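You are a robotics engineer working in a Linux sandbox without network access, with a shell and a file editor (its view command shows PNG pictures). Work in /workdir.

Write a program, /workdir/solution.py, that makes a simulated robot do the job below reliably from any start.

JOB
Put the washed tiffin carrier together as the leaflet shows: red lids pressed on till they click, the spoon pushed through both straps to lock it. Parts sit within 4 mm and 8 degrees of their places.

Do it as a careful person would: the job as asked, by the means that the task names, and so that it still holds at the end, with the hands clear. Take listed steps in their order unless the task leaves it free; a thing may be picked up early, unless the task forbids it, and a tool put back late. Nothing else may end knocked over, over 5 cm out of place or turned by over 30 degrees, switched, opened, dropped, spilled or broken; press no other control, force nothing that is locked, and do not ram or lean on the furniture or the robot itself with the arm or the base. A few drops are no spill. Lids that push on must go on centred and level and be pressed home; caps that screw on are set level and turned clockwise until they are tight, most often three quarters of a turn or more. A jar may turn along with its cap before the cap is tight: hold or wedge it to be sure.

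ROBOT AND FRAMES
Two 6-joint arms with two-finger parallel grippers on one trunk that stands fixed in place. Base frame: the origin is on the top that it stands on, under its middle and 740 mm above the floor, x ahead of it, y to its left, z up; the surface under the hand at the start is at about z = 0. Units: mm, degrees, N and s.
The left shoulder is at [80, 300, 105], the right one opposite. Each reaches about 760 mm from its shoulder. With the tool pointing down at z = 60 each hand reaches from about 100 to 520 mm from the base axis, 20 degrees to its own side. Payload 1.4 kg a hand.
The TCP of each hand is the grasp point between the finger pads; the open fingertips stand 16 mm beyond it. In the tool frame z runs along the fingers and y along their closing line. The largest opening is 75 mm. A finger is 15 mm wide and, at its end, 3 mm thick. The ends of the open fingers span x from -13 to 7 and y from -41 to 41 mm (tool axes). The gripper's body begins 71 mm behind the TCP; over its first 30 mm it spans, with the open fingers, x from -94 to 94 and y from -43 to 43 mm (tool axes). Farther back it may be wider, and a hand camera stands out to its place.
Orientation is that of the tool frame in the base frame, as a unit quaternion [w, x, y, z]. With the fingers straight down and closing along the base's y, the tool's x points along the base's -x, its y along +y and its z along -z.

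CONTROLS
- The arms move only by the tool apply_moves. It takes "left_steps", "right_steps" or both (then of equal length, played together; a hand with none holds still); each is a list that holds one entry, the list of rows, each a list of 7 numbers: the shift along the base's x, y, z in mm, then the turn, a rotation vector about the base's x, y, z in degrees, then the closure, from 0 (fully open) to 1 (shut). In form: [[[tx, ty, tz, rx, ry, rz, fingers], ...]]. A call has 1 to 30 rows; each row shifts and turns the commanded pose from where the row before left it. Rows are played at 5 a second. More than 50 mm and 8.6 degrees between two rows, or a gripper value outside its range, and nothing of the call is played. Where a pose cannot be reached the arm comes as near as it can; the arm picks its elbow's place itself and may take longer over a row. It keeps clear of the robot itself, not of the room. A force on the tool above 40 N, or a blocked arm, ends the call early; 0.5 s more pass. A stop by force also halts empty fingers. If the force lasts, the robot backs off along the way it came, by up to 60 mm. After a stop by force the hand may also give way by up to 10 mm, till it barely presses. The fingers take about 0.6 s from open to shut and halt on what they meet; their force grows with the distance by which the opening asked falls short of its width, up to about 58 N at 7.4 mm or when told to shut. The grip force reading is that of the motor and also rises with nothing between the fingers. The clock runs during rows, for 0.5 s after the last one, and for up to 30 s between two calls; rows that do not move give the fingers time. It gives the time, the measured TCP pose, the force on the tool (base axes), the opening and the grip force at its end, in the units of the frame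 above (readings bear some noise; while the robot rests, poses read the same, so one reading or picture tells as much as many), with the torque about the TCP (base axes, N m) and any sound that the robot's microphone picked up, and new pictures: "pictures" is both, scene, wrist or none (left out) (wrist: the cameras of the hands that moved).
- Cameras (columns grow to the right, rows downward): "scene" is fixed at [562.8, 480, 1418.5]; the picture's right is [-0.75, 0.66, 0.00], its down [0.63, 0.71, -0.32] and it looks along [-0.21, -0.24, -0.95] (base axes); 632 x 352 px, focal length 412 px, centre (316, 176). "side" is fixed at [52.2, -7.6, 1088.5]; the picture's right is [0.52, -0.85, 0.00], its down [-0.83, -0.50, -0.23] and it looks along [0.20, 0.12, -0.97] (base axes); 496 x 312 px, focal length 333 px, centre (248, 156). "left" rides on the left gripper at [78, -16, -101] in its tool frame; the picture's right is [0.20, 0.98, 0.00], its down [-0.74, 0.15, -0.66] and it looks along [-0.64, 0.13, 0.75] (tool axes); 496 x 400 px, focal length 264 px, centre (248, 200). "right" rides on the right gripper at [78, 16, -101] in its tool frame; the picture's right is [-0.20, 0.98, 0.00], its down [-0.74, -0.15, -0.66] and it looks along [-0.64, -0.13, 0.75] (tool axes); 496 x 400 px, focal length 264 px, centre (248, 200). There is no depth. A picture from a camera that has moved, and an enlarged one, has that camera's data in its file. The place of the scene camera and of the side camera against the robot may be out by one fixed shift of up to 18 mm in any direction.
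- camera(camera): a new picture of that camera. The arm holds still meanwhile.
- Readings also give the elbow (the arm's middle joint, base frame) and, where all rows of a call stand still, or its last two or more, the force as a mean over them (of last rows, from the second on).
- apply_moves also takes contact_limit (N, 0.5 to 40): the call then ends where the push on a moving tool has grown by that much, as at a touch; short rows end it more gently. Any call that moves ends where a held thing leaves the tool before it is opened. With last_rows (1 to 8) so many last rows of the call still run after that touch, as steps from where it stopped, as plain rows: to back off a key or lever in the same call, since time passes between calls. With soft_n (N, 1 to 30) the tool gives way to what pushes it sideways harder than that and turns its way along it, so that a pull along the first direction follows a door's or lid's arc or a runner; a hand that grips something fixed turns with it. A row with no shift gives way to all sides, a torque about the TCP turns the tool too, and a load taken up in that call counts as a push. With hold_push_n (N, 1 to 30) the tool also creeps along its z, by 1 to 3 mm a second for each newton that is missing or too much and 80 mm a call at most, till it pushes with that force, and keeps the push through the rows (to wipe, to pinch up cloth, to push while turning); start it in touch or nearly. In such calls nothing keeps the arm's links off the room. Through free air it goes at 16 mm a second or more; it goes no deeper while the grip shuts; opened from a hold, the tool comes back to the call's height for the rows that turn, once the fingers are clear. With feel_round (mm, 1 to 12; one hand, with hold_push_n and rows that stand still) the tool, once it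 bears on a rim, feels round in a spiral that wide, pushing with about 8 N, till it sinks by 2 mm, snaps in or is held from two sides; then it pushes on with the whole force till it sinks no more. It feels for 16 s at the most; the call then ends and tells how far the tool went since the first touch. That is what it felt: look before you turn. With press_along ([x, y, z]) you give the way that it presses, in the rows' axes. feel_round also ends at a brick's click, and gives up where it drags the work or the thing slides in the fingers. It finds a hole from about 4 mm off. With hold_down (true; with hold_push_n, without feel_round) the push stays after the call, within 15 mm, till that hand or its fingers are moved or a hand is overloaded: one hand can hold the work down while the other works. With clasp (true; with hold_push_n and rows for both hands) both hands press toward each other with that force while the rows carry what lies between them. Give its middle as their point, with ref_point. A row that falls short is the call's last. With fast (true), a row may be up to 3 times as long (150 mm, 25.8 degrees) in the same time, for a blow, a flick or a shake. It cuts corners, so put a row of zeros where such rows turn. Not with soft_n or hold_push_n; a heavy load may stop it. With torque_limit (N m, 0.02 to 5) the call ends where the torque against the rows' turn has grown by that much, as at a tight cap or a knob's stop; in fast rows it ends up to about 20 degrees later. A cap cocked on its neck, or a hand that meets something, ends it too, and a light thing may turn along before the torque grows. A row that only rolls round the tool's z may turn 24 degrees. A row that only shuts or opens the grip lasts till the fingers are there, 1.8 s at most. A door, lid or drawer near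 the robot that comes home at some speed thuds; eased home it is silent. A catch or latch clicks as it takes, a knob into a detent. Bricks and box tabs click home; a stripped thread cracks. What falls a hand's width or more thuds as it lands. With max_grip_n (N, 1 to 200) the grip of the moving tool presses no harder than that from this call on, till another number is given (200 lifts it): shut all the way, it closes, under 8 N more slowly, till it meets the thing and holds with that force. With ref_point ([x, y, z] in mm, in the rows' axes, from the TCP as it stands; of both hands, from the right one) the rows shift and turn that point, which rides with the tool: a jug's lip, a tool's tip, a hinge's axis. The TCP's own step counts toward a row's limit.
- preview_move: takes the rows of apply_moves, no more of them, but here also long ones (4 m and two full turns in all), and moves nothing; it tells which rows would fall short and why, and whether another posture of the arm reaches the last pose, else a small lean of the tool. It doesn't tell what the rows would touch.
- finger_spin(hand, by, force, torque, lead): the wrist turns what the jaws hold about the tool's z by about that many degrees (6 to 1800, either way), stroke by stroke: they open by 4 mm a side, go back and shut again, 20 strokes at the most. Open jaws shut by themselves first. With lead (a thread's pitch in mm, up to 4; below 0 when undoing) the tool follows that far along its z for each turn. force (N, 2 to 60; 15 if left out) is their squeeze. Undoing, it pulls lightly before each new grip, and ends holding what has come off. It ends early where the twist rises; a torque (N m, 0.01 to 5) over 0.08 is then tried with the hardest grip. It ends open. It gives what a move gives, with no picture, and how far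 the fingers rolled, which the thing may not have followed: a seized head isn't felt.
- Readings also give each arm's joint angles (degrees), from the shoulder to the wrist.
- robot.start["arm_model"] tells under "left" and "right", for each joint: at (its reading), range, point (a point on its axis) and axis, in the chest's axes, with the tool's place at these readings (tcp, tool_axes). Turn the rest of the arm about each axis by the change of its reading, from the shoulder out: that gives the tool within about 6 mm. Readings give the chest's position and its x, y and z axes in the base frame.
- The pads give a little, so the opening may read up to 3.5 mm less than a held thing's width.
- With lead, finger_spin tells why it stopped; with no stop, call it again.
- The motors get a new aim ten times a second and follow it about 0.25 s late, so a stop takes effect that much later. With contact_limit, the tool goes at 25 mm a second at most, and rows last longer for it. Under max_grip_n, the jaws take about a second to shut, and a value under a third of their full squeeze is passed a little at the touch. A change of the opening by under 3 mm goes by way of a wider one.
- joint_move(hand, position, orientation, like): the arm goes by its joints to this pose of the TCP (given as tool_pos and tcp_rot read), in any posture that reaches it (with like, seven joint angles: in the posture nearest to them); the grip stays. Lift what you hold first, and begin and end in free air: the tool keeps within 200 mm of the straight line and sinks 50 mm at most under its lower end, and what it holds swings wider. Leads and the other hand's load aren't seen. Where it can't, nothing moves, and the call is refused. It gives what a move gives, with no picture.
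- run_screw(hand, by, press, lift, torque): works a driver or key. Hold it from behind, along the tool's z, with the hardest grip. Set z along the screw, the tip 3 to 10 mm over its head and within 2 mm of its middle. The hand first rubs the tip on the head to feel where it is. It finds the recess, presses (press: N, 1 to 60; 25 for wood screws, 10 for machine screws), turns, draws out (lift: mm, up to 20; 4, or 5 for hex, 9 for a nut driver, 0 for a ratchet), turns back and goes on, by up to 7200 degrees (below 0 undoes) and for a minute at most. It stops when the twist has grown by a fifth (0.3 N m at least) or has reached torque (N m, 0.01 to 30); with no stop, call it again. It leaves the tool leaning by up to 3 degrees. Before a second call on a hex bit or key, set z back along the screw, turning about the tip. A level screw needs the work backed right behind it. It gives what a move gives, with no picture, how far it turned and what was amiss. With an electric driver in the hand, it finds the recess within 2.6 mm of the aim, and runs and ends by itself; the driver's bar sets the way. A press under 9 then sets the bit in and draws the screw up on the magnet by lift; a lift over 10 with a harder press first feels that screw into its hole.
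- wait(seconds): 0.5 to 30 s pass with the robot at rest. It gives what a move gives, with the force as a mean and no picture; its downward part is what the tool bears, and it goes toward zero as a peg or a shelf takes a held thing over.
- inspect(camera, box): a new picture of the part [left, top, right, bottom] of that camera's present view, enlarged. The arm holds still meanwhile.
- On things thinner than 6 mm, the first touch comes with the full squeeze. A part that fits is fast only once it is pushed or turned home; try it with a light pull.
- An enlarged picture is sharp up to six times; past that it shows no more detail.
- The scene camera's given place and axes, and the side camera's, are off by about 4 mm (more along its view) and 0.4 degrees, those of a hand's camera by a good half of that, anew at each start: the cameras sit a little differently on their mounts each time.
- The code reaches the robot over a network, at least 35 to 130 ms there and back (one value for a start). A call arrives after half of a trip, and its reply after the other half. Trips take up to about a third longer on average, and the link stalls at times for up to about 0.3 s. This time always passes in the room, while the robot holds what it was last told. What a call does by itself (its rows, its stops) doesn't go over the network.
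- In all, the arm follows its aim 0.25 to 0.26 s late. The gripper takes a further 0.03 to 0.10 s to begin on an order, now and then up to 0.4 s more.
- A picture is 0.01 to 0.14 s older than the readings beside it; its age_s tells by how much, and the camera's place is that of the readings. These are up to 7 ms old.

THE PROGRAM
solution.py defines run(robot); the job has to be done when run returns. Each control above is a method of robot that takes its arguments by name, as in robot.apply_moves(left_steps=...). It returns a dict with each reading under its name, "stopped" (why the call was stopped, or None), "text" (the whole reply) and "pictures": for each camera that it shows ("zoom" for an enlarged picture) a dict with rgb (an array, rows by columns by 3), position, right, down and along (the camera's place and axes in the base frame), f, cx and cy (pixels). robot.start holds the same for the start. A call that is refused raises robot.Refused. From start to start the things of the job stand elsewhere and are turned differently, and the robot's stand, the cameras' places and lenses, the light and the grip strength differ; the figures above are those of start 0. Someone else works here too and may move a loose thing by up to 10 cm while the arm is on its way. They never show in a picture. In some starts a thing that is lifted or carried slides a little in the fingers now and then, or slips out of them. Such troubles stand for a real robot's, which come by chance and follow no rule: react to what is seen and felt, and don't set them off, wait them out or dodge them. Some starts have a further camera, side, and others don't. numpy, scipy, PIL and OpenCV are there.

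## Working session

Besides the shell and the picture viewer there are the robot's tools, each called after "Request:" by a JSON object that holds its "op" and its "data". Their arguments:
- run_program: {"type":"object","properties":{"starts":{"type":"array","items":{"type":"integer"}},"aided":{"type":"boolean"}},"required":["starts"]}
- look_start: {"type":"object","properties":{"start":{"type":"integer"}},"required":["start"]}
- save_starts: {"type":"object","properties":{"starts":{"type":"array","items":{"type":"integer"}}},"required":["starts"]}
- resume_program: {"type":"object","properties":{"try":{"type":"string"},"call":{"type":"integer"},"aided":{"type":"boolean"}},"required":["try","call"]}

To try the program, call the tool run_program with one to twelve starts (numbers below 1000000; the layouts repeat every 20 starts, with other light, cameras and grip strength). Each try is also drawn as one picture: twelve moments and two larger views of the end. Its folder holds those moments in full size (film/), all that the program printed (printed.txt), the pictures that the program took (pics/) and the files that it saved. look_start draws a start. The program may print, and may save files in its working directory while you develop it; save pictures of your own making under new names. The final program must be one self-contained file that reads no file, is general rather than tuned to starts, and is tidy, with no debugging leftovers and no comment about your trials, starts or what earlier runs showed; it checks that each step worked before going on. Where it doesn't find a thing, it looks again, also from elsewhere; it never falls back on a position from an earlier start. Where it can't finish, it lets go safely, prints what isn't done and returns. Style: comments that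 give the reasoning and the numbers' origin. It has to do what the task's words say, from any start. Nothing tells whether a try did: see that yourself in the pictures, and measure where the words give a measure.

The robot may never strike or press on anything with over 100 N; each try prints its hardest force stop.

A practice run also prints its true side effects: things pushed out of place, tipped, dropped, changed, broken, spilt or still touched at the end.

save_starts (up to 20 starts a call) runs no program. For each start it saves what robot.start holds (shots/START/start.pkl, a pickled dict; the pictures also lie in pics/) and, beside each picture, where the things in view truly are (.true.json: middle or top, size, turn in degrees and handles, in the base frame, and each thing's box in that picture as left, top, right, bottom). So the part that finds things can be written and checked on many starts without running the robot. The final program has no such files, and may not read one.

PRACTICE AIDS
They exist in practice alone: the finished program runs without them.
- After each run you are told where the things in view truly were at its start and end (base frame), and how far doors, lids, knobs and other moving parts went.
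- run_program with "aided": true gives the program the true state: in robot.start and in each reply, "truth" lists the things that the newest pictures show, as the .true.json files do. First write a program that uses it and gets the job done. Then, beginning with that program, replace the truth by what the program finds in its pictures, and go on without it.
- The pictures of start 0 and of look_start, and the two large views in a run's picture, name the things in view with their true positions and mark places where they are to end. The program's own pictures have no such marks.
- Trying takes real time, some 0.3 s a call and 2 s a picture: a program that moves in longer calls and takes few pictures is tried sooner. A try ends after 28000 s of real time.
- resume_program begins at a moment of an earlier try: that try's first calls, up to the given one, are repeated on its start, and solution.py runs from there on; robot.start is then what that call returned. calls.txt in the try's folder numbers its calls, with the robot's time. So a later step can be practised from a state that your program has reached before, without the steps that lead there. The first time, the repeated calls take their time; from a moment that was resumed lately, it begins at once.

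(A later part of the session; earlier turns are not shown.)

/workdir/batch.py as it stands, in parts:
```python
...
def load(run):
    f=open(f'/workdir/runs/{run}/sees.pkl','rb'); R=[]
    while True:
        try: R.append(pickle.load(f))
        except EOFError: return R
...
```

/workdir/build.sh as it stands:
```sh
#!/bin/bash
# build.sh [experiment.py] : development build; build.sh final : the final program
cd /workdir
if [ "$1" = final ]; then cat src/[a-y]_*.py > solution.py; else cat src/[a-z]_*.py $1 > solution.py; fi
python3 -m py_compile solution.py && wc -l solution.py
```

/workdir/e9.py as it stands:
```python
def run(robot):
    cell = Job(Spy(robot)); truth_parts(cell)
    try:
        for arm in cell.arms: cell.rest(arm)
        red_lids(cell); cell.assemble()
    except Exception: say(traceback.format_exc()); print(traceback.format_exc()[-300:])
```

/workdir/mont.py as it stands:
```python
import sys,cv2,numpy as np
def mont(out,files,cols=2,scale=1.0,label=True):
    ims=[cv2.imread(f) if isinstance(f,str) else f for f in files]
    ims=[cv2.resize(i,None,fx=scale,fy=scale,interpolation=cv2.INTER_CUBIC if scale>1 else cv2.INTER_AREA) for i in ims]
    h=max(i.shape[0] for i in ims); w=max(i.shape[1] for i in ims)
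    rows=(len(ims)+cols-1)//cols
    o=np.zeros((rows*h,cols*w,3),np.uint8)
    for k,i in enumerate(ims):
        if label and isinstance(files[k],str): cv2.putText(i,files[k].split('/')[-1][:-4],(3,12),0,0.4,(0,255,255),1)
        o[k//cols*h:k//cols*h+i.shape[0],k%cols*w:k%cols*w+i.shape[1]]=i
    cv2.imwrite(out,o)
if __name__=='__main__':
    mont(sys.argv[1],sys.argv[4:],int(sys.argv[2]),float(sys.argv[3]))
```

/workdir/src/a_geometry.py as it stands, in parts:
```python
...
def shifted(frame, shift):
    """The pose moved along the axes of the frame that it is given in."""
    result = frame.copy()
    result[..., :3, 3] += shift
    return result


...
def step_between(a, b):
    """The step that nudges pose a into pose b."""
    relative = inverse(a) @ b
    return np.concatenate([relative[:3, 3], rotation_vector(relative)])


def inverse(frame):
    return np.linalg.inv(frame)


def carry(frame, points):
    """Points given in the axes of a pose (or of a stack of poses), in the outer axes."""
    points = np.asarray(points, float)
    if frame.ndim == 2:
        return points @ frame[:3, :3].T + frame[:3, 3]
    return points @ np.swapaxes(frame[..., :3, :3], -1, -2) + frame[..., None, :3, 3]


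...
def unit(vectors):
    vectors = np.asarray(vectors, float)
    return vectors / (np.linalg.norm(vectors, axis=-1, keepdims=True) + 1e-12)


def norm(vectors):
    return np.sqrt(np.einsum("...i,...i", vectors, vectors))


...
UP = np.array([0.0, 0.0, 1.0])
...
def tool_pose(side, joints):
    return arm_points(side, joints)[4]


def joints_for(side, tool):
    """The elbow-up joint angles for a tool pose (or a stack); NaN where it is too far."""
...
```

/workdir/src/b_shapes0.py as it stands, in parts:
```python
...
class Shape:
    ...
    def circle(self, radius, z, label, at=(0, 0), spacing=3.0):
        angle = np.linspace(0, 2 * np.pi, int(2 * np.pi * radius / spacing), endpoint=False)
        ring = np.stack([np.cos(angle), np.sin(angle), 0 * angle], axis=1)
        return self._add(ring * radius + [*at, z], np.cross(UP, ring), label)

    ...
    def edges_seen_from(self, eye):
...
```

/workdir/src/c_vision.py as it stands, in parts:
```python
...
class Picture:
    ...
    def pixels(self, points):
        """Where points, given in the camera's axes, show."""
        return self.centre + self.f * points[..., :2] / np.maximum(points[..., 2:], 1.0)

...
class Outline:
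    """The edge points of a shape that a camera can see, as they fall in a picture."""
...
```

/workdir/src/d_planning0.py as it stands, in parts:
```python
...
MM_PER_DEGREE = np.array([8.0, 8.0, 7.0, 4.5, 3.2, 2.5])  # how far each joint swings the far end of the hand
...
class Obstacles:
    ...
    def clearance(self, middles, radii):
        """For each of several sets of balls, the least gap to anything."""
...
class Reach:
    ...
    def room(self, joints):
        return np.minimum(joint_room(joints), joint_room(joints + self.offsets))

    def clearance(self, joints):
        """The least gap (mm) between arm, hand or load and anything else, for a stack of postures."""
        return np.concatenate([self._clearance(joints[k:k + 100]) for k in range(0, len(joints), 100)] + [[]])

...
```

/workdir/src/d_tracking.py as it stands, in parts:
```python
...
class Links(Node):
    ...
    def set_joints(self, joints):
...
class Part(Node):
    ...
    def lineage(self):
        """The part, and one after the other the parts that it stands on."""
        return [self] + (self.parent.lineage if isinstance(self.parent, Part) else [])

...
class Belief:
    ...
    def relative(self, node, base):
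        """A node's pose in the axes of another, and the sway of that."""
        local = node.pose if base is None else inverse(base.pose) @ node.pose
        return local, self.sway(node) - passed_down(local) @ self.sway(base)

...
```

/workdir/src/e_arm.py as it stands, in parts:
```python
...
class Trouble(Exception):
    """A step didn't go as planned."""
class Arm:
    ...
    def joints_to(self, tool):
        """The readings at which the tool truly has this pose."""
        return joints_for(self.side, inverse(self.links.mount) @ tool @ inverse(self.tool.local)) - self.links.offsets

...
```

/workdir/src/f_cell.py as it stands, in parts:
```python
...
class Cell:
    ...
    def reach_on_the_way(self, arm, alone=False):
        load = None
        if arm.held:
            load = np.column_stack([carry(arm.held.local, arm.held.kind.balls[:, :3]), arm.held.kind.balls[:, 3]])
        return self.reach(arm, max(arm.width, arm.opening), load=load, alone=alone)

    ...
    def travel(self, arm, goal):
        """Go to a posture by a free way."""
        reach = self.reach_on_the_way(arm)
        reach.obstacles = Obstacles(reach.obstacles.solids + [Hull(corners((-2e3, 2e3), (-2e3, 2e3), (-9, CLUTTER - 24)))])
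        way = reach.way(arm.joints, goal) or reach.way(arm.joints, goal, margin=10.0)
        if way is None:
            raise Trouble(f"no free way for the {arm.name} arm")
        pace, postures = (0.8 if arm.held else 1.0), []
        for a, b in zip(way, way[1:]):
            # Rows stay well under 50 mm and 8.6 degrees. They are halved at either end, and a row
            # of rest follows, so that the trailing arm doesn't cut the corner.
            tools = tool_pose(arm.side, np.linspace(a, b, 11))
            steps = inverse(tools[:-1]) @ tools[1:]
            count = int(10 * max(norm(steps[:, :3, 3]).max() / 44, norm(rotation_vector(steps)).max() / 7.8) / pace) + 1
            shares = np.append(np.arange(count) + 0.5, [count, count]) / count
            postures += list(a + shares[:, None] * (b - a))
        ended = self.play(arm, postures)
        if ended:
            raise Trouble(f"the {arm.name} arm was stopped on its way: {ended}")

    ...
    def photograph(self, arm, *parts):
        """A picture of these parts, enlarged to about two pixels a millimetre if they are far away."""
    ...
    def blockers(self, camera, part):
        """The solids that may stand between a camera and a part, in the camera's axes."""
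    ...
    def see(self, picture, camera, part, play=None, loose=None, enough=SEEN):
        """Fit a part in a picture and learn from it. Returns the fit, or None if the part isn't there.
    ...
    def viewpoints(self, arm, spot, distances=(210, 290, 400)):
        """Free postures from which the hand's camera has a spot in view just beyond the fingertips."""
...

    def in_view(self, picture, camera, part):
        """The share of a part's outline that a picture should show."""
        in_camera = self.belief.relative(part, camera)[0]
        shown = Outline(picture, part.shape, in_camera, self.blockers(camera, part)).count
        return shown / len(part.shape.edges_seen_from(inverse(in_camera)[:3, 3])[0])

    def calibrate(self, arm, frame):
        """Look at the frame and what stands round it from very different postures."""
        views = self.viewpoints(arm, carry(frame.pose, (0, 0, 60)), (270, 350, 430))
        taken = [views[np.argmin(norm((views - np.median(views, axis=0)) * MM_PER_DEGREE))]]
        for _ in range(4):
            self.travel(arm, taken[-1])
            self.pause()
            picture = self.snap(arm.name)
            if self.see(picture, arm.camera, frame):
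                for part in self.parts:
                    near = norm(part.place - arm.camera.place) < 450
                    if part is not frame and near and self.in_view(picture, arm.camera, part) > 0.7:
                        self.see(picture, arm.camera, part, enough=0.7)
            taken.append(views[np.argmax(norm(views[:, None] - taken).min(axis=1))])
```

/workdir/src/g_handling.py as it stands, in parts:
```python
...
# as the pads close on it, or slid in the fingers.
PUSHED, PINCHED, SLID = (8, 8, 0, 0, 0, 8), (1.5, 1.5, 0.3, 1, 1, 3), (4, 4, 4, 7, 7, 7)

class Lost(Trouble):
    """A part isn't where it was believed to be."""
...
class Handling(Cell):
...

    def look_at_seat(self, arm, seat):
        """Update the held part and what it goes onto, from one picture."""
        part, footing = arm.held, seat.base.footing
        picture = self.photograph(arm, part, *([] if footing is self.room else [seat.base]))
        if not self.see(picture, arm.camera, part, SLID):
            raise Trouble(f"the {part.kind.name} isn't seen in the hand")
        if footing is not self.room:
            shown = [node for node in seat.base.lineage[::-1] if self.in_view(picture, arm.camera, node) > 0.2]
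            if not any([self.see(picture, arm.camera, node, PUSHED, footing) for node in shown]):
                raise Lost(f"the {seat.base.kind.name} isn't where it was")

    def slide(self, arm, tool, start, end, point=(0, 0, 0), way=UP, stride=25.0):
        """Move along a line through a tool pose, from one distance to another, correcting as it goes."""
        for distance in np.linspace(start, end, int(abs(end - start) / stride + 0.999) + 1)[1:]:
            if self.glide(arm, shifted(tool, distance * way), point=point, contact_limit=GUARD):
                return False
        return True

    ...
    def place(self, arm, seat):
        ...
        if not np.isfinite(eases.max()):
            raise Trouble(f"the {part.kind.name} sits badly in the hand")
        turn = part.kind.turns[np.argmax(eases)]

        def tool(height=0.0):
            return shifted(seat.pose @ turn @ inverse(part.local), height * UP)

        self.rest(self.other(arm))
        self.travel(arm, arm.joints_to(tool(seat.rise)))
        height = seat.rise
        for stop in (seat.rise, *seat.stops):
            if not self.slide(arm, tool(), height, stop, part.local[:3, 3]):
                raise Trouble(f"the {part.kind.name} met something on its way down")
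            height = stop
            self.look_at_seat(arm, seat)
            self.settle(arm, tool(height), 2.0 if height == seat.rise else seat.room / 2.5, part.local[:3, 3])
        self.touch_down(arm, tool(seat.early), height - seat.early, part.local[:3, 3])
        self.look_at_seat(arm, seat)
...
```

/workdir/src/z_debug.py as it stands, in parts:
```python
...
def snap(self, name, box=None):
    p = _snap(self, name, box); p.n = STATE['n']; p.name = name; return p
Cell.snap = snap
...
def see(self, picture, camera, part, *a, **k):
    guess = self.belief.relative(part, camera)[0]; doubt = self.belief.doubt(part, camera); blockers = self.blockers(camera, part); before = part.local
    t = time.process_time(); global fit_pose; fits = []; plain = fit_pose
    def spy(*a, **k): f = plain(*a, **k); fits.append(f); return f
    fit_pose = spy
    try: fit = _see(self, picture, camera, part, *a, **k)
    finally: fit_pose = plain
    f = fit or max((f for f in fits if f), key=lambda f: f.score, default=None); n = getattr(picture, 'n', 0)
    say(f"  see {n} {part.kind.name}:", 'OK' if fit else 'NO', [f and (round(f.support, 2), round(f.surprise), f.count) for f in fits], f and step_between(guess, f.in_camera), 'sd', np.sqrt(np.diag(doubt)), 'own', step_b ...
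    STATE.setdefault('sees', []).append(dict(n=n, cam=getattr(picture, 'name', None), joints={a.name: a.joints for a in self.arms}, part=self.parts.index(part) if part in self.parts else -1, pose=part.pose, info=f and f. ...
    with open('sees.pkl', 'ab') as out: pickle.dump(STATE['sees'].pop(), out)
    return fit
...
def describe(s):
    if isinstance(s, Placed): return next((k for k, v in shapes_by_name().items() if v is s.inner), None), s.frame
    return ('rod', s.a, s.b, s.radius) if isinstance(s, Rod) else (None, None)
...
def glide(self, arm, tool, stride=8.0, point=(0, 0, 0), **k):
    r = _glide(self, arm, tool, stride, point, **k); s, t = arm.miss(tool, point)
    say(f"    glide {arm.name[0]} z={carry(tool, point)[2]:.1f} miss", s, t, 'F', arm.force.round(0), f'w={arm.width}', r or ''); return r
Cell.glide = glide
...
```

Request:
{"op": "run_program", "data": {"starts": [0], "aided": true}}

```text
start 0: the program ran to its end; ended at 97 s after 55 calls; force stops 0; side effects: tiffin tin2 is still touched; picture: runs/012_start0/film.png
truly, at the start (base frame, mm): tiffin frame middle [350.0, 150.0, 92.0], turned -90.0 degrees; two-well tin middle [290.0, 330.0, 28.0], turned -50.0 degrees; pickle pot middle [149.0, -2.0, 15.0], turned -73.0 degrees; pickle pot middle [112.0, -107.0, 15.0], turned 62.0 degrees; two-well tin middle [290.0, 490.0, 28.0], turned -50.0 degrees; pickle pot middle [374.0, -381.0, 15.0], turned -99.0 degrees; pickle pot middle [295.0, -219.0, 19.0], turned -90.0 degrees; deep grooved tin middle [450.0, 330.0, 33.0], turned -50.0 degrees; long divider middle [495.0, -180.0, 18.0], turned -90.0 degrees; short divider middle [445.0, -180.0, 18.0], turned -90.0 degrees; flat inner lid middle [468.0, -25.0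, 11.0], turned -90.0 degrees; black-knobbed lid middle [450.0, 490.0, 15.0], turned -90.0 degrees; carrying handle middle [340.0, -287.0, 32.0], turned 0.0 degrees; locking spoon middle [235.0, -90.0, 14.0], turned -90.0 degrees; pickle pot lid middle [368.0, 15.0, 9.0], turned -90.0 degrees; pickle pot lid middle [309.0, -64.0, 9.0], turned 92.0 degrees
truly, at the end (base frame, mm): tiffin frame middle [350.0, 150.0, 92.0], turned -90.0 degrees; two-well tin middle [290.0, 330.0, 28.0], turned -50.0 degrees; pickle pot middle [149.0, -2.0, 15.0], turned -73.0 degrees; pickle pot middle [112.0, -107.0, 15.0], turned 62.0 degrees; two-well tin middle [348.0, 151.0, 218.0], turned -90.0 degrees; pickle pot middle [374.0, -381.0, 15.0], turned -99.0 degrees; pickle pot middle [295.0, -219.0, 19.0], turned -90.0 degrees; deep grooved tin middle [450.0, 330.0, 33.0], turned -50.0 degrees; long divider middle [495.0, -180.0, 18.0], turned -90.0 degrees; short divider middle [445.0, -180.0, 18.0], turned -90.0 degrees; flat inner lid middle [468.0, -25.0, 11.0], turned -90.0 degrees; black-knobbed lid middle [450.0, 490.0, 15.0], turned -90.0 degrees; carrying handle middle [340.0, -287.0, 32.0], turned 0.0 degrees; locking spoon middle [235.0, -90.0, 14.0], turned -90.0 degrees; pickle pot lid middle [368.0, 15.0, 9.0], turned -90.0 degrees; pickle pot lid middle [309.0, -64.0, 9.0], turned 92.0 degrees
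   r = plain(self, arm, *a, **k)
  File "solution.py", line 1610, in place
    self.look_at_seat(arm, seat)
    ~~~~~~~~~~~~~~~~~^^^^^^^^^^^
  File "solution.py", line 1531, in look_at_seat
    raise Lost(f"the {seat.base.kind.name} isn't where it was")
<run_path>.Lost: the frame isn't where it was
```

```bash
cd /workdir && cat > lg.sh <<'E'
#!/bin/bash
# lg.sh run [from call] [to call] : compact log
d=$(ls -d /workdir/runs/$1* | head -1)
awk -v a=${2:-0} -v b=${3:-99999} '{n=substr($1,2)+0; if ($1 !~ /^\[/ || (n>=a && n<=b)) print}' $d/log.txt | sed -e 's/  */ /g' -e 's/\[ /[/g' -e 's/ \]/]/g' -e 's/^\[\([0-9]*\) [0-9]*s\]/\1/' | cut -c1-${W:-190}
E
chmod +x lg.sh; ./lg.sh 012 | tail -48; ls runs/012_start0/pics | tail -4
```

```text
22 see 22 red lid: OK [(0.94, 13, 132)] [-1.35 -0.99 -0.94 0.13 0.08 -0.18] sd [0.67 1.15 0.46 0.17 0.12 0.35] own [-1.4 -0.6 -0.1 -0. -0. 0.] 0.0s
25 see 25 frame: OK [(0.84, 2, 728)] [1.12 0. -1.91 -0.15 -0.34 -0.12] sd [1.46 1.34 1.82 0.36 0.36 0.23] own [0.22 0. 0. -0. -0. -0.] 0.2s
28 see 28 frame: OK [(0.82, 1, 626)] [0.24 0.16 -0.14 -0.04 -0.15 -0.11] sd [1.04 0.99 1.19 0.21 0.21 0.21] own [0.03 -0.02 -0. -0. -0.01 -0.04] 0.2s
28 see 28 flat lid: OK [(0.9, 1, 226)] [-0.25 0.42 0.53 0.05 -0.08 0.07] sd [0.64 0.95 0.68 0.18 0.17 0.34] own [-0.05 0.04 0.02 -0.01 -0. -0.] 0.1s
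28 see 28 red lid: OK [(0.96, 4, 132)] [-0.97 -0.7 0.02 0. 0.02 -0.05] sd [0.5 0.82 0.47 0.16 0.15 0.33] own [-0.75 -0.83 0.14 0. 0. -0.] 0.1s
28 fetch two-well tin left worth 7.4576444799521315 wanted left 7.2 [278.37 488.91 4.] tilt 36.0
28 PICK left two-well tin
33 see 33 two-well tin: OK [(0.83, 6, 456), (0.83, 4, 456)] [7.41 12.92 1.03 0.1 -0.16 3.37] sd [6.85 7.09 1.25 0.24 0.29 5.01] own [6.33 10.48 0.04 0. -0.03 3.48] 0.3s
34 glide l z=112.1 miss [2.93 1.12 0.94] [-0.03 -0.29 1.11] F [-2. -2. -2.] w=16.2 
35 glide l z=112.1 miss [-0.56 -0.12 -0.33] [0.43 0.01 -0.13] F [-3. -2. -2.] w=16.2 
36 glide l z=100.4 miss [-2.36 0.53 -0.78] [0.35 0.17 -0.44] F [1. 4. 2.] w=16.2 
37 glide l z=88.7 miss [0.11 1.6 -0.8] [0.5 0.08 -0.65] F [1. 2. 1.] w=16.2 
38 glide l z=76.9 miss [-0.46 -0.01 -0.95] [0.09 0.26 -0.04] F [-1. 0. 2.] w=16.2 
40 see 40 two-well tin: OK [(0.88, 4, 333)] [-0.72 0.52 -0.36 0.05 -0.05 -0.02] sd [0.7 0.69 0.62 0.16 0.16 0.24] own [0.33 1.75 -0.01 0.01 0. -0.18] 0.1s
41 glide l z=76.9 miss [-0.55 0.96 0.49] [0.14 0.22 -0.15] F [0. -1. 1.] w=16.2 
42 glide l z=76.9 miss [0.63 -0.35 0.87] [0.18 0.04 -0.49] F [1. 0. 0.] w=16.2 
43 glide l z=66.0 miss [0.34 -0.61 -0.57] [-0.13 0.17 0.12] F [-0. -2. -0.] w=16.2 
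44 glide l z=55.1 miss [0.95 0.03 -0.54] [-0.03 0.03 0.06] F [1. -1. 2.] w=16.2 
45 glide l z=52.1 miss [-0.49 -1.03 -0.07] [-0.23 0.22 0.08] F [0. -0. 2.] w=16.2 
46 glide l z=52.1 miss [-1.17 -0.05 1.2] [-0.31 0.29 0.42] F [-0. 3. 1.] w=16.2 
47 glide l z=52.1 miss [-1.53 -1.5 -0.28] [-0.48 0.35 0.25] F [-2. -3. -1.] w=16.2 
49 glide l z=82.3 miss [0.06 -0.66 2.38] [-0.09 -0.2 -0.26] F [-0. 0. -3.] w=2.6 
50 glide l z=112.3 miss [1.17 0.16 0.32] [0.08 -0.48 -0.28] F [1. 0. -4.] w=2.6 
50 width 2.6
50 PLACE left two-well tin
52 see 52 two-well tin: OK [(0.92, 2, 216)] [-0.35 1.75 -0.12 -0.26 -0.19 1.13] sd [1.58 1.58 0.52 1.01 1.01 3.01] own [-0.36 1.73 -0.11 -0.26 -0.18 1.13] 0.1s
55 see 55 two-well tin: OK [(0.93, 1, 216)] [0.2 0.11 -0.16 -0.04 -0.03 -0.07] sd [0.37 0.44 0.24 0.11 0.11 0.25] own [0.18 0.11 -0.11 -0.03 -0.02 -0.07] 0.1s
55 Traceback (most recent call last):
 File "solution.py", line 1813, in run
 red_lids(cell); cell.assemble()
 ~~~~~~~~~~~~~^^
 File "solution.py", line 1718, in assemble
 tin = self.put_tier(TWO_WELL_TIN, frame, frame)
 File "solution.py", line 1706, in put_tier
 return self.put(Seat(kind, below, (0, 0, step), stops, 1.5, STRAP_TOP + 10 - level, frame))
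 ~~~~~~~~^^^^^^^^^^^^^^^^^^^^^^^^^^^^^^^^^^^^^^^^^^^^^^^^^^^^^^^^^^^^^^^^^^^^^^^^^^^^
 File "solution.py", line 1699, in put
 self.place(arm, seat)
 ~~~~~~~~~~^^^^^^^^^^^
 File "solution.py", line 1803, in call
 r = plain(self, arm, *a, **k)
 File "solution.py", line 1610, in place
 self.look_at_seat(arm, seat)
 ~~~~~~~~~~~~~~~~~^^^^^^^^^^^
 File "solution.py", line 1531, in look_at_seat
 raise Lost(f"the {seat.base.kind.name} isn't where it was")
<run_path>.Lost: the frame isn't where it was

065_left.json
065_left.png
070_left.json
070_left.png
```

```bash
cd /workdir && python3 - <<'E'
def sub(f,a,b,n=1):
    s=open(f).read(); assert s.count(a)>=1,(f,a); open(f,'w').write(s.replace(a,b) if n==0 else s.replace(a,b,n))
f='src/z_debug.py'
sub(f,"p.n = STATE['n']; p.name = name; return p","p.n = STATE['n']; p.name = name; STATE['pic'] += 1; p.pic = STATE['pic']; return p")
sub(f,"dict(n=n, cam=","dict(n=n, pic=getattr(picture, 'pic', 0), cam=")
sub(f,"blockers=[(describe(s), T) for s, T in blockers]","blockers=[(describe(s), T) for s, T in blockers], guessed=Outline(picture, part.shape, guess, blockers).pixels.astype(np.float32)")
E
cat > vs.py <<'E'
# vs.py run n1 n2 ... : draw the logged fits (green matched, red unmatched; blue = guess when no fit) -> tmp/a.png
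import sys,glob,pickle,cv2,numpy as np,os
from mont import mont
d=glob.glob(f'/workdir/runs/{sys.argv[1]}*')[0]; f=open(d+'/sees.pkl','rb'); R=[]
while True:
    try: R.append(pickle.load(f))
    except EOFError: break
files=[p for p in sorted(glob.glob(d+'/pics/*.png'),key=lambda p:int(os.path.basename(p).split('_')[0])) if not os.path.basename(p).startswith('000')]
s=float(os.environ.get('S',1.5)); ims=[]
for n in map(int,sys.argv[2:]):
    rs=[r for r in R if r['n']==n]; im=cv2.resize(cv2.imread(files[rs[0]['pic']-1]),None,fx=s,fy=s,interpolation=cv2.INTER_CUBIC)
    for r in rs if not os.environ.get('RAW') else ():
        if r['pixels'] is not None:
            for p,m in zip(r['pixels'],r['matched']): cv2.circle(im,tuple((((p+.5)*s-.5)*16).round().astype(int).tolist()),9,(0,255,0) if m>.5 else (0,0,255),-1,cv2.LINE_AA,4)
        if not r['ok']:
            for p in r['guessed']: cv2.circle(im,tuple((((p+.5)*s-.5)*16).round().astype(int).tolist()),9,(255,128,0),-1,cv2.LINE_AA,4)
    cv2.putText(im,str(n),(3,14),0,.5,(0,255,255)); ims.append(im)
if os.path.exists('/workdir/tmp/a.png'): os.remove('/workdir/tmp/a.png')
mont('/workdir/tmp/a.png',ims,min(int(os.environ.get('C',2)),len(ims)))
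E
rm -f tmp/a.png; python3 mont.py tmp/a.png 2 1.3 runs/012_start0/pics/065_left.png runs/012_start0/pics/070_left.png; tail -22 runs/012_start0/calls.txt | cut -c1-150
```

```text
34 73.8 s apply_moves
35 74.7 s apply_moves
36 75.8 s apply_moves
37 76.9 s apply_moves
38 78.0 s apply_moves
39 79.1 s wait
40 79.4 s camera
41 80.4 s apply_moves
42 81.2 s apply_moves
43 82.5 s apply_moves
44 83.6 s apply_moves
45 84.4 s apply_moves
46 85.2 s apply_moves
47 86.0 s apply_moves
48 87.3 s apply_moves
49 88.5 s apply_moves
50 89.9 s apply_moves
51 91.0 s wait
52 91.1 s camera
53 96.0 s apply_moves
54 97.1 s wait
55 97.2 s camera
```

View /workdir/tmp/a.png

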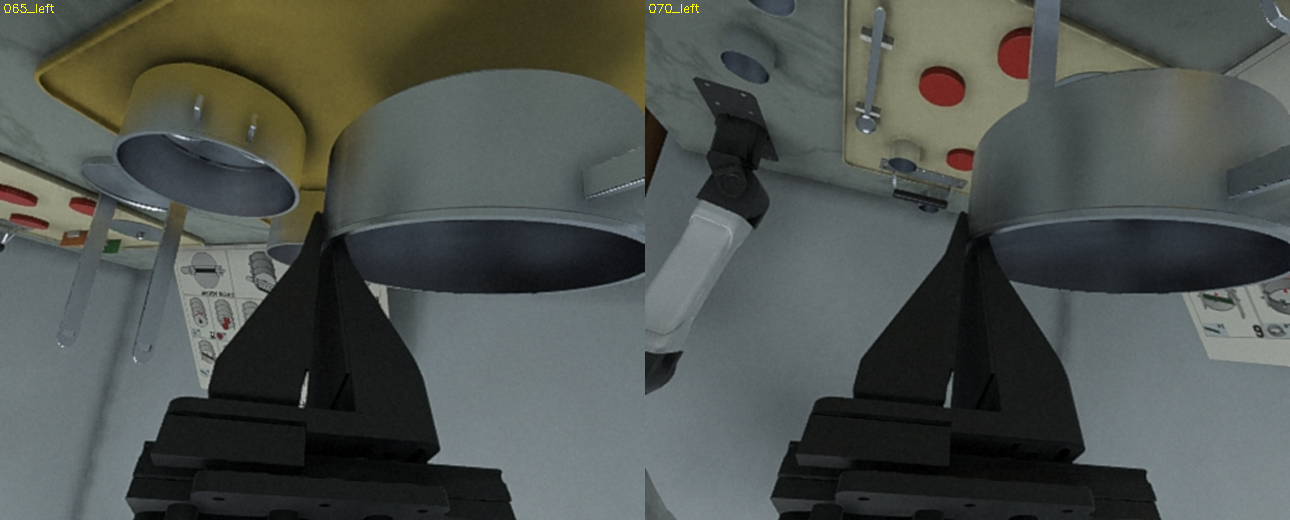

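```bash
cd /workdir && cat > ed.py <<'E'
def sub(f,a,b,n=1):
    f='/workdir/src/'+f; s=open(f).read(); assert s.count(a)>=1,(f,a); open(f,'w').write(s.replace(a,b) if n==0 else s.replace(a,b,n))
def between(f,a,b,new):
    f='/workdir/src/'+f; s=open(f).read(); i=s.index(a); j=s.index(b,i+1) if b else len(s); open(f,'w').write(s[:i]+new+s[j:])
E
python3 - <<'E'
from ed import *
between('f_cell.py','    def in_view','    def calibrate','''    def in_view(self, picture, camera, part):
        """The share of a part's outline that a picture should show."""
        in_camera = self.belief.relative(part, camera)[0]
        shown = Outline(picture, part.shape, in_camera, self.blockers(camera, part)).count
        return shown / max(len(part.shape.edges_seen_from(inverse(in_camera)[:3, 3])[0]), 1)

    def views_of(self, arm, part, near):
        """Postures from which a part shows well and from close by, the best first; `near` is where the arm goes next."""
        tool, reach = tool_pose(arm.side, near), self.reach_on_the_way(arm)
        back = unit(tool[:3, 0] * (1, 1, 0))
        views = joints_for(arm.side, np.array([shifted(tool, far * back + up * UP)
                                               for far in (50, 100, 160) for up in (-30, 0, 40)]))
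        views = views[reach.room(views) > 2]
        views = np.vstack([near, views[reach.clearance(views) > 20],
                           self.viewpoints(arm, carry(part.pose, (0, 0, part.kind.height / 2)))])
        ways = norm((views - near) * MM_PER_DEGREE)
        chosen, worths, present = np.argsort(ways)[:24], [], arm.joints
        for index in chosen:
            arm.links.set_joints(views[index])
            worths.append(min(self.in_view(self.lenses[arm.name], arm.camera, part), 0.75) - ways[index] / 3000
                          - norm(part.place - arm.camera.place) / 2000)
        arm.links.set_joints(present)
        return views[chosen[np.argsort(worths)[::-1]]]

''')
between('g_handling.py','    def look_at_seat','    def slide','''    def look_at_stack(self, arm, picture, top, play):
        """Update what a picture shows of a part and of those under it. Tells if any of them was seen."""
        shown = [part for part in top.lineage[::-1] if self.in_view(picture, arm.camera, part) > 0.15]
        return any([self.see(picture, arm.camera, part, play, top.footing) for part in shown])

    def check_base(self, arm, base, near):
        """Make sure where a stack stands. A tilted hand's camera doesn't see what is right below it."""
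        for view in self.views_of(arm, base, near)[:9:4]:
            self.travel(arm, view)
            if self.look_at_stack(arm, self.photograph(arm, *base.lineage), base, PUSHED):
                return
        raise Lost(f"the {base.kind.name} isn't where it was")

    def look_at_seat(self, arm, seat):
        """Update the held part and what it goes onto, from one picture."""
        part = arm.held
        picture = self.photograph(arm, part, *([] if seat.base is self.room else [seat.base]))
        if not self.see(picture, arm.camera, part, SLID):
            raise Trouble(f"the {part.kind.name} isn't seen in the hand")
        if seat.base is not self.room:
            self.look_at_stack(arm, picture, seat.base, BRUSHED)

''')
sub('g_handling.py','''        self.travel(arm, arm.joints_to(tool(seat.rise)))
        height''','''        if seat.base is not self.room:
            self.check_base(arm, seat.base, arm.joints_to(tool(seat.rise)))
        self.travel(arm, arm.joints_to(tool(seat.rise)))
        height''')
sub('g_handling.py','PUSHED, PINCHED, SLID = (8, 8, 0, 0, 0, 8), ','PUSHED, BRUSHED = (8, 8, 0, 0, 0, 8), (1.5, 1.5, 0, 0, 0, 1.5)\nPINCHED, SLID = ')
sub('f_cell.py','''        reach = self.reach_on_the_way(arm)
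        reach.obstacles''','''        if norm((goal - arm.joints) * MM_PER_DEGREE) < 15:
            return
        reach = self.reach_on_the_way(arm)
        reach.obstacles''')
sub('z_debug.py',"""'own', step_between(before, part.local), f"{time.process_time()-t:.1f}s")""","""'own', step_between(before, part.local))""")
sub('z_debug.py',"""[f and (round(f.support, 2), round(f.surprise), f.count) for f in fits], f and step_between(guess, f.in_camera), 'sd', np.sqrt(np.diag(doubt)), 'own', step_between(before, part.local))""","""*[f and f"{f.support:.2f}/{f.surprise:.0f}/{f.count}" for f in fits], f and step_between(guess, f.in_camera).round(1), 'sd', np.sqrt(np.diag(doubt))[:3].round(1))""")
sub('z_debug.py',"""miss", s, t, 'F'""","""miss", s.round(1), round(norm(t), 1), 'F'""")
E
./build.sh e9.py
```

```text
1848 solution.py
```

Request:
{"op": "run_program", "data": {"starts": [0], "aided": true}}

```text
start 0: the program ran to its end; ended at 352 s after 255 calls; force stops 0; side effects: none; picture: runs/013_start0/film.png
truly, at the start (base frame, mm): tiffin frame middle [350.0, 150.0, 92.0], turned -90.0 degrees; two-well tin middle [290.0, 330.0, 28.0], turned -50.0 degrees; pickle pot middle [149.0, -2.0, 15.0], turned -73.0 degrees; pickle pot middle [112.0, -107.0, 15.0], turned 62.0 degrees; two-well tin middle [290.0, 490.0, 28.0], turned -50.0 degrees; pickle pot middle [374.0, -381.0, 15.0], turned -99.0 degrees; pickle pot middle [295.0, -219.0, 19.0], turned -90.0 degrees; deep grooved tin middle [450.0, 330.0, 33.0], turned -50.0 degrees; long divider middle [495.0, -180.0, 18.0], turned -90.0 degrees; short divider middle [445.0, -180.0, 18.0], turned -90.0 degrees; flat inner lid middle [468.0, -25.0, 11.0], turned -90.0 degrees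; black-knobbed lid middle [450.0, 490.0, 15.0], turned -90.0 degrees; carrying handle middle [340.0, -287.0, 32.0], turned 0.0 degrees; locking spoon middle [235.0, -90.0, 14.0], turned -90.0 degrees; pickle pot lid middle [368.0, 15.0, 9.0], turned -90.0 degrees; pickle pot lid middle [309.0, -64.0, 9.0], turned 92.0 degrees
truly, at the end (base frame, mm): tiffin frame middle [350.0, 150.0, 92.0], turned -90.0 degrees; two-well tin middle [290.0, 330.0, 28.0], turned -50.0 degrees; pickle pot middle [319.0, 151.0, 23.0], turned -27.0 degrees; pickle pot middle [112.0, -107.0, 15.0], turned 62.0 degrees; two-well tin middle [349.0, 150.0, 28.0], turned -90.0 degrees; pickle pot middle [374.0, -381.0, 15.0], turned -99.0 degrees; pickle pot middle [379.0, 151.0, 23.0], turned -29.0 degrees; deep grooved tin middle [450.0, 330.0, 33.0], turned -50.0 degrees; long divider middle [495.0, -180.0, 18.0], turned -90.0 degrees; short divider middle [445.0, -180.0, 18.0], turned -90.0 degrees; flat inner lid middle [468.0, -25.0, 11.0], turned -90.0 degrees; black-knobbed lid middle [450.0, 490.0, 15.0], turned -90.0 degrees; carrying handle middle [340.0, -287.0, 32.0], turned 0.0 degrees; locking spoon middle [235.0, -90.0, 14.0], turned -90.0 degrees; pickle pot lid middle [368.0, 15.0, 9.0], turned -90.0 degrees; pickle pot lid middle [319.0, 151.0, 36.0], turned -107.0 degrees
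m, *a, **k)
  File "solution.py", line 1589, in pick
    self.travel(arm, arm.joints_to(tool(HOVER)))
    ~~~~~~~~~~~^^^^^^^^^^^^^^^^^^^^^^^^^^^^^^^^^
  File "solution.py", line 1306, in travel
    raise Trouble(f"no free way for the {arm.name} arm")
<run_path>.Trouble: no free way for the left arm
```

```bash
cd /workdir && ./lg.sh 013 50 | grep -v Traceback | awk '/PLACE/{p=1} /PICK/{p=0} p||!/glide/' | head -190
```

```text
50 see 50 two-well tin: OK 0.92/3/209 [-1.4 1.2 -0.6 -0.1 -0.5 0.7] sd [1.6 1.6 0.5]
53 see 53 frame: OK 0.81/2/447 0.81/2/444 [-0.4 0.6 0.3 0.1 0.2 0.] sd [1. 1. 0.8]
56 see 56 two-well tin: OK 0.91/7/215 [0.3 -0. -0.4 -0.1 -0.1 0.3] sd [0.4 0.4 0.2]
61 see 61 two-well tin: OK 0.92/5/213 [0.1 -0.1 -0.2 -0.1 -0. 0.2] sd [0.3 0.3 0.2]
61 see 61 frame: OK 0.86/6/156 [1.4 0.4 0.4 0.1 -0.5 -0.1] sd [1. 1. 0.7]
72 see 72 two-well tin: OK 0.83/2/213 0.83/0/211 [0. -0.2 -0.1 -0. -0.1 0.1] sd [0.2 0.3 0.1]
72 see 72 frame: OK 0.75/4/171 0.75/1/170 [0.3 -1.2 0.6 0. -0. -0.1] sd [0.7 0.8 0.6]
87 see 87 two-well tin: OK 0.87/3/212 [0.2 0. 0.2 0.1 -0.1 0.] sd [0.2 0.2 0.1]
87 see 87 frame: OK 0.75/2/163 0.77/3/165 [-0.2 -0.4 -0. -0.1 0. 0.1] sd [0.4 0.4 0.4]
87 placed [1.78 -1.28 0.12 0.05]
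93 see 93 two-well tin: OK 0.82/3/374 0.83/0/375 [-0.9 1. -0. 0.2 -0.1 -0.7] sd [0.9 0.9 0.6]
93 after True [0.95 -0.04 0.17 0.69]
97 truth tiffin frame [350.0, 150.0, 92.0] -90.0 0 [0.0, 184.0] belief [351.77 150.07 4.01] -90.6
97 truth two-well tin [351.0, 150.0, 28.0] -90.0 0 [4.0, 52.0] belief [351.77 150.07 4.01] -90.6
97 fetch pot left worth 2.8976157597205825 wanted left 2.6521157597205813 [155.52 2.74 0.] tilt 0.0
97 PICK left pot
101 see 101 pot: OK 0.74/2/186 0.74/1/186 [4.2 -6.8 -0.2 -0.1 -0.1 -0.] sd [6.9 6.8 1.]
107 see 107 pot: OK 0.68/8/186 0.70/0/186 [0.4 -1.5 -0. 0. -0. -0.] sd [0.5 0.5 0.8]
112 width 43.2
112 PLACE left pot
114 see 114 pot: OK 0.73/0/166 0.72/0/167 [-0.2 0.5 0.1 -0. 0.1 -0.] sd [1.6 1.5 0.8]
118 see 118 frame: OK 0.75/3/414 0.75/0/416 [-1. -0.5 0.2 0. 0. 0.1] sd [0.7 0.7 0.7]
118 see 118 two-well tin: OK 0.84/6/374 0.83/0/374 [0.8 0.3 -0.1 0.1 -0.1 1.] sd [0.5 0.6 0.4]
120 see 120 pot: OK 0.79/0/166 0.79/0/167 [-0.1 -0. 0.2 -0.1 0. -0.] sd [0.4 0.3 0.6]
120 see 120 frame: OK 0.74/0/403 0.75/0/405 [-0.1 -0.1 0. -0. 0. 0.] sd [0.2 0.3 0.2]
120 see 120 two-well tin: OK 0.81/0/374 0.81/0/374 [0. 0.1 0. 0. 0. 0.1] sd [0.2 0.3 0.3]
121 glide l z=76.4 miss [0.1 -0.5 0.9] 0.6 F [-4. 2. -2.] w=43.2 
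122 glide l z=55.8 miss [3.2 -1.2 -1.6] 1.0 F [-0. 1. 1.] w=43.2 
123 glide l z=35.1 miss [1.9 0.1 0.1] 0.3 F [1. -1. 1.] w=43.2 
124 glide l z=14.4 miss [-0.6 0.6 -0.1] 0.4 F [-0. 0. 2.] w=43.2 
126 see 126 pot: OK 0.77/1/147 0.78/0/148 [-0. -0.2 0.1 -0.1 0. -0.] sd [0.3 0.3 0.5]
126 see 126 frame: OK 0.78/1/265 0.81/1/257 [0. 0.4 0.1 0.1 -0. -0.] sd [0.4 0.5 0.4]
126 see 126 two-well tin: OK 0.76/2/350 0.78/1/349 [0.1 0.3 -0. -0. 0.1 0.2] sd [0.2 0.3 0.4]
127 glide l z=12.4 miss [-0.1 1.6 -0.4] 0.4 F [0. 1. 2.] w=43.2 
128 glide l z=10.9 miss [-0.3 -1. 0.2] 0.7 F [1. -1. 2.] w=43.2 
129 glide l z=9.4 miss [0.1 -0.1 -0.] 0.5 F [-1. 1. 2.] w=43.2 
130 glide l z=7.9 miss [0.5 -0.4 -0.] 0.2 F [3. -1. 3.] w=43.2 
131 glide l z=6.4 miss [0.6 -0.3 -1.3] 0.3 F [1. 1. 6.] w=43.2 
132 glide l z=4.9 miss [0.8 -0.1 -2.4] 0.3 F [1. 1. 12.] w=43.2 
134 see 134 pot: OK 0.75/0/106 0.78/0/104 [0. -0. -0.1 -0. -0. 0.] sd [0.3 0.2 0.5]
134 see 134 frame: OK 0.77/11/229 0.81/2/302 [1. -0.8 0. 0.1 0. -0.7] sd [0.2 0.3 0.3]
134 see 134 two-well tin: OK 0.78/4/341 0.79/1/340 [0.2 -0.1 -0.4 0. 0.1 0.4] sd [0.3 0.3 0.3]
134 placed [1.11 1.03 0.16 0.]
137 glide l z=72.1 miss [-3.6 1.1 4.6] 0.6 F [1. -0. -3.] w=51.2 
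138 glide l z=102.1 miss [1.4 0.5 -0.7] 0.3 F [-0. 1. -2.] w=51.2 
140 see 140 pot: OK 0.80/4/170 0.81/1/171 [-0.5 2. 0.4 -0. 0. -0.] sd [1.2 1.2 0.6]
140 after True [1.8 0.2 0.05 0.]
141 glide l z=113.8 miss [-0. 0.1 1.3] 0.1 F [-0. 0. -3.] w=51.2 
141 truth pickle pot [321.0, 151.0, 23.0] -27.0 0 [8.0, 38.0] belief [322.35 150.28 6.46] -29.9
141 fetch pot left worth 3.454642189829347 wanted left 3.2431591405122457 [297.06 -213.79 4.] tilt 38.0
141 PICK left pot
146 see 146 pot: OK 0.93/3/183 [8.1 -2.6 0.9 -0. -0. -0.] sd [6.7 7. 0.9]
152 see 152 pot: OK 0.93/13/188 0.93/4/188 [0.5 1.1 1.4 -0.1 -0. -0.] sd [0.9 0.6 0.7]
162 width 43.6
162 PLACE left pot
164 see 164 pot: OK 0.87/2/169 [-1.6 0.7 0.7 -0.2 0.3 0.] sd [1.7 1.6 0.6]
167 see 167 frame: OK 0.86/13/352 0.85/1/345 [-2.1 2. 0.2 0.1 0.1 0.5] sd [0.8 0.8 0.6]
167 see 167 two-well tin: OK 0.82/1/385 0.81/0/386 [0.1 0.1 0.2 -0. 0.1 0.4] sd [0.3 0.6 0.4]
170 see 170 pot: OK 0.92/1/169 [-0.4 -0.3 0.2 -0.1 0.1 -0.] sd [0.8 0.6 0.3]
170 see 170 frame: OK 0.83/19/355 0.85/4/354 [1.4 -1.4 -0.2 0.2 0. -1.4] sd [0.7 0.7 0.5]
170 see 170 two-well tin: OK 0.85/6/252 0.86/1/253 [0.9 0.1 0.2 0. -0. 0.5] sd [0.3 0.3 0.3]
171 glide l z=76.3 miss [-0.2 -1.2 2.3] 0.3 F [4. -2. 2.] w=43.6 
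172 glide l z=55.7 miss [0.4 0.9 -3.1] 0.2 F [-0. 1. 2.] w=43.6 
173 glide l z=35.0 miss [-0.5 0.5 -0.] 0.5 F [1. 0. 1.] w=43.6 
174 glide l z=14.3 miss [-0.7 -1.7 -0.7] 0.6 F [0. -1. 2.] w=43.6 
176 see 176 pot: OK 0.80/1/142 0.84/0/142 [-0.7 -0.7 1. 0.6 -1.1 -0.] sd [0.7 0.4 0.2]
176 see 176 frame: OK 0.88/21/183 0.88/3/183 [-1.5 0.6 0.4 0. -0. 0.9] sd [0.5 0.5 0.4]
176 see 176 two-well tin: OK 0.88/9/281 [-0.1 -0.2 -0.5 -0.3 0. -0.] sd [0.2 0.3 0.3]
177 glide l z=14.2 miss [-3.4 0.9 -1.3] 1.2 F [-4. 2. -1.] w=43.6 
178 glide l z=14.2 miss [-1.5 0. 0.4] 0.1 F [-4. 1. -1.] w=43.6 
179 glide l z=14.2 miss [0.8 0.6 1.3] 0.4 F [2. -1. -2.] w=43.6 
180 glide l z=14.2 miss [0.7 0.3 1.] 0.5 F [2. -1. -2.] w=43.6 
181 glide l z=14.2 miss [1. 0.3 0.] 0.5 F [2. -2. -1.] w=43.6 
182 glide l z=14.2 miss [2.6 -0.2 -0.2] 0.3 F [4. -3. -0.] w=43.6 
183 glide l z=12.2 miss [1.5 -0.7 -0.1] 0.4 F [-3. 1. 2.] w=43.6 
184 glide l z=10.7 miss [0.6 -0.7 1.1] 0.6 F [-3. 2. -1.] w=43.6 
185 glide l z=9.2 miss [0.2 1.3 -0.7] 0.3 F [0. -0. 3.] w=43.6 
186 glide l z=7.7 miss [-0.9 -0.4 -1.] 0.1 F [-2. 0. 4.] w=43.6 
187 glide l z=6.2 miss [-0.6 0.2 -1.9] 0.6 F [-1. -1. 8.] w=43.6 
189 see 189 pot: OK 0.83/2/132 0.86/0/127 [1.5 1.9 -1. 0.3 1. 0.] sd [1.3 0.8 0.4]
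189 see 189 frame: OK 0.97/3/150 [0.2 -0. 0.1 0.2 0.1 -0.] sd [0.3 0.3 0.3]
189 see 189 two-well tin: OK 0.84/4/274 0.85/3/273 [0. 0.1 -0.4 -0.1 0. -0.1] sd [0.2 0.2 0.3]
189 placed [3.02 1.19 0.56 0.]
192 glide l z=66.8 miss [-4.3 2.1 0.9] 1.3 F [0. 0. -3.] w=51.5 
193 glide l z=96.8 miss [-0.4 -0.5 0.1] 0.3 F [1. 0. -3.] w=51.5 
195 see 195 pot: OK 0.94/15/177 0.95/1/177 [2.1 0.9 2.5 0.2 -1.4 0.] sd [1.2 1.2 0.6]
195 after True [2.25 2.48 1.44 0.]
196 glide l z=106.6 miss [-1.1 -0.1 -0.1] 0.5 F [0. -0. -2.] w=51.5 
196 truth pickle pot [382.0, 150.0, 23.0] -29.0 0 [8.0, 38.0] belief [384.01 150.3 8.58] -29.0
196 fetch red lid left worth 1.8202317537590358 wanted left 1.7597317537590356 [307.43 -56.71 4.] tilt 0.0
196 PICK left red lid
201 see 201 red lid: OK 0.98/4/126 [-8.4 -0.6 -0.8 -0.2 -0.1 0.] sd [6.7 6.8 0.7]
207 see 207 red lid: OK 0.98/11/125 0.98/2/125 [0.7 -1.1 -0.7 -0.1 -0.1 0.] sd [0.5 0.5 0.6]
213 width 49.8
213 PLACE left red lid
215 see 215 red lid: OK 0.94/2/103 [-0.8 0.3 -0.7 -0.3 -0.9 0.] sd [1.5 1.6 0.6]
219 see 219 frame: OK 0.79/1/382 0.78/0/374 [-0.8 0. -0. -0. 0. 0.] sd [0.8 0.8 0.6]
219 see 219 two-well tin: OK 0.81/1/356 0.81/0/357 [-0.1 0.1 0.1 0. 0. -0.1] sd [0.2 0.3 0.3]
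219 see 219 pot: OK 0.80/2/122 0.80/0/122 [0.5 -0.3 -0.1 -0. -0.1 0.] sd [0.5 0.5 0.5]
221 see 221 red lid: OK 0.90/2/103 [-0. 0.1 -0.4 0.1 0.5 0.] sd [0.2 0.4 0.5]
221 see 221 frame: OK 0.78/0/366 0.79/0/363 [-0.1 -0.1 -0. -0. 0. 0.] sd [0.2 0.2 0.2]
221 see 221 two-well tin: OK 0.80/1/357 0.79/0/357 [-0.1 0. 0.1 0. 0. -0.1] sd [0.1 0.2 0.2]
221 see 221 pot: OK 0.79/1/122 0.78/0/122 [-0.1 0.1 -0.1 0.1 0.1 0.] sd [0.3 0.2 0.4]
222 glide l z=89.3 miss [1. -1.1 2.] 0.5 F [4. -2. 2.] w=49.8 
223 glide l z=65.3 miss [1.7 -0.3 -2.3] 0.4 F [1. 0. 2.] w=49.8 
224 glide l z=41.3 miss [1.4 -0.2 0.3] 0.7 F [0. 0. 2.] w=49.8 
226 see 226 red lid: OK 0.85/1/87 0.88/0/89 [-0.1 0.1 -0.5 -0.3 0.7 0.] sd [0.2 0.3 0.5]
226 see 226 frame: OK 0.80/10/267 0.79/1/275 [1.2 -0.1 0.1 -0.1 0. -0.1] sd [0.4 0.4 0.4]
226 see 226 two-well tin: OK 0.80/16/309 0.81/1/308 [0. -1.4 0. -0. -0. -0.1] sd [0.2 0.3 0.3]
227 glide l z=41.3 miss [0.4 -1.5 2.4] 0.7 F [6. -2. 0.] w=49.8 
228 glide l z=41.3 miss [-0.1 -0. -0.6] 0.4 F [4. -2. 0.] w=49.8 
229 glide l z=39.3 miss [-0.4 0.2 -1.5] 0.4 F [2. -1. 2.] w=49.8 
230 glide l z=37.8 miss [0.6 0.2 -1.2] 0.3 F [1. -0. 2.] w=49.8 
231 glide l z=36.3 miss [-0.3 0.8 0.2] 0.3 F [0. 1. 2.] w=49.8 
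232 glide l z=34.8 miss [-0.4 0.5 0.4] 0.3 F [-2. 1. 1.] w=49.8 
233 glide l z=33.3 miss [0.4 -0.1 0.4] 0.4 F [-0. 0. 2.] w=49.8 
234 glide l z=31.8 miss [0.7 -0. 2.] 0.9 F [-4. 3. -1.] w=49.8 
235 glide l z=30.3 miss [0.4 -0.2 0.4] 0.6 F [5. -2. 1.] w=49.8 
236 glide l z=28.8 miss [0.6 -0.2 -1.1] 0.2 F [6. -2. 2.] w=49.8 
237 reply {'heard': 'snap'}
237 glide l z=27.3 miss [0.4 0. -1.6] 0.1 F [2. -1. 3.] w=49.8 
238 glide l z=25.8 miss [0.3 -0.2 -2.3] 0.1 F [4. -2. 10.] w=49.8 
240 see 240 red lid: OK 0.87/2/55 [-0.1 0. -0.1 0.5 0.2 0.] sd [0.3 0.6 0.9]
240 see 240 frame: OK 0.82/10/201 0.81/1/197 [-0.2 1.3 -0. 0. 0. -0.1] sd [0.3 0.4 0.4]
240 see 240 two-well tin: OK 0.78/10/291 0.77/1/292 [-0.3 -0.6 -0.4 0.1 0. -0.] sd [0.2 0.2 0.3]
240 placed [1.06 -0.94 0.5 0.]
248 pressed False [4.71 -4.64 0.22 0.]
251 glide l z=68.8 miss [-2.8 1.5 3.9] 0.5 F [0. 1. -2.] w=57.8 
252 glide l z=98.8 miss [0.4 -0.2 0.4] 0.0 F [0. -0. -3.] w=57.8 
254 see 254 red lid: OK 0.97/9/83 [0.6 -1.8 -0.8 -0. 0.1 0.] sd [0.7 0.7 0.7]
254 after True [0.97 -0.34 0.07 0.]
255 glide l z=99.2 miss [0. 0. -0.1] 0.0 F [1. 0. -1.] w=57.8 
255 truth pickle pot lid [319.0, 151.0, 36.0] -107.0 0 [31.0, 42.0] belief [320.77 151.6 28.89] -101.3
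255 fetch red lid left worth -0.12699519390131783 wanted left -0.20045844159841636 [368.32 15.66 3.96] tilt 20.000000000000057
255 PICK left red lid
 File "solution.py", line 1847, in run
 red_lids(cell); cell.assemble()
 ~~~~~~~~~~~~~^^
 File "solution.py", line 1753, in assemble
 self.fill(tin)
 ~~~~~~~~~^^^^^
 File "solution.py", line 1745, in fill
 self.put(Seat(POT_LID, pot, (0, 0, POT_HEIGHT - POT_LID_SKIRT), (12,), 1.0))
 ~~~~~~~~^^^^^^^^^^^^^^^^^^^^^^^^^^^^^^^^^^^^^^^^^^^^^^^^^^^^^^^^^^^^^^^^^^^^
 File "solution.py", line 1731, in put
 arm = self.fetch(seat, parts)
 File "solution.py", line 1724, in fetch
 return self.pick(arm, part, grip) or arm
 ~~~~~~~~~^^^^^^^^^^^^^^^^^
 File "solution.py", line 1837, in call
 r = plain(self, arm, *a, **k)
 File "solution.py", line 1589, in pick
 self.travel(arm, arm.joints_to(tool(HOVER)))
 ~~~~~~~~~~~^^^^^^^^^^^^^^^^^^^^^^^^^^^^^^^^^
 File "solution.py", line 1306, in travel
 raise Trouble(f"no free way for the {arm.name} arm")
<run_path>.Trouble: no free way for the left arm
```

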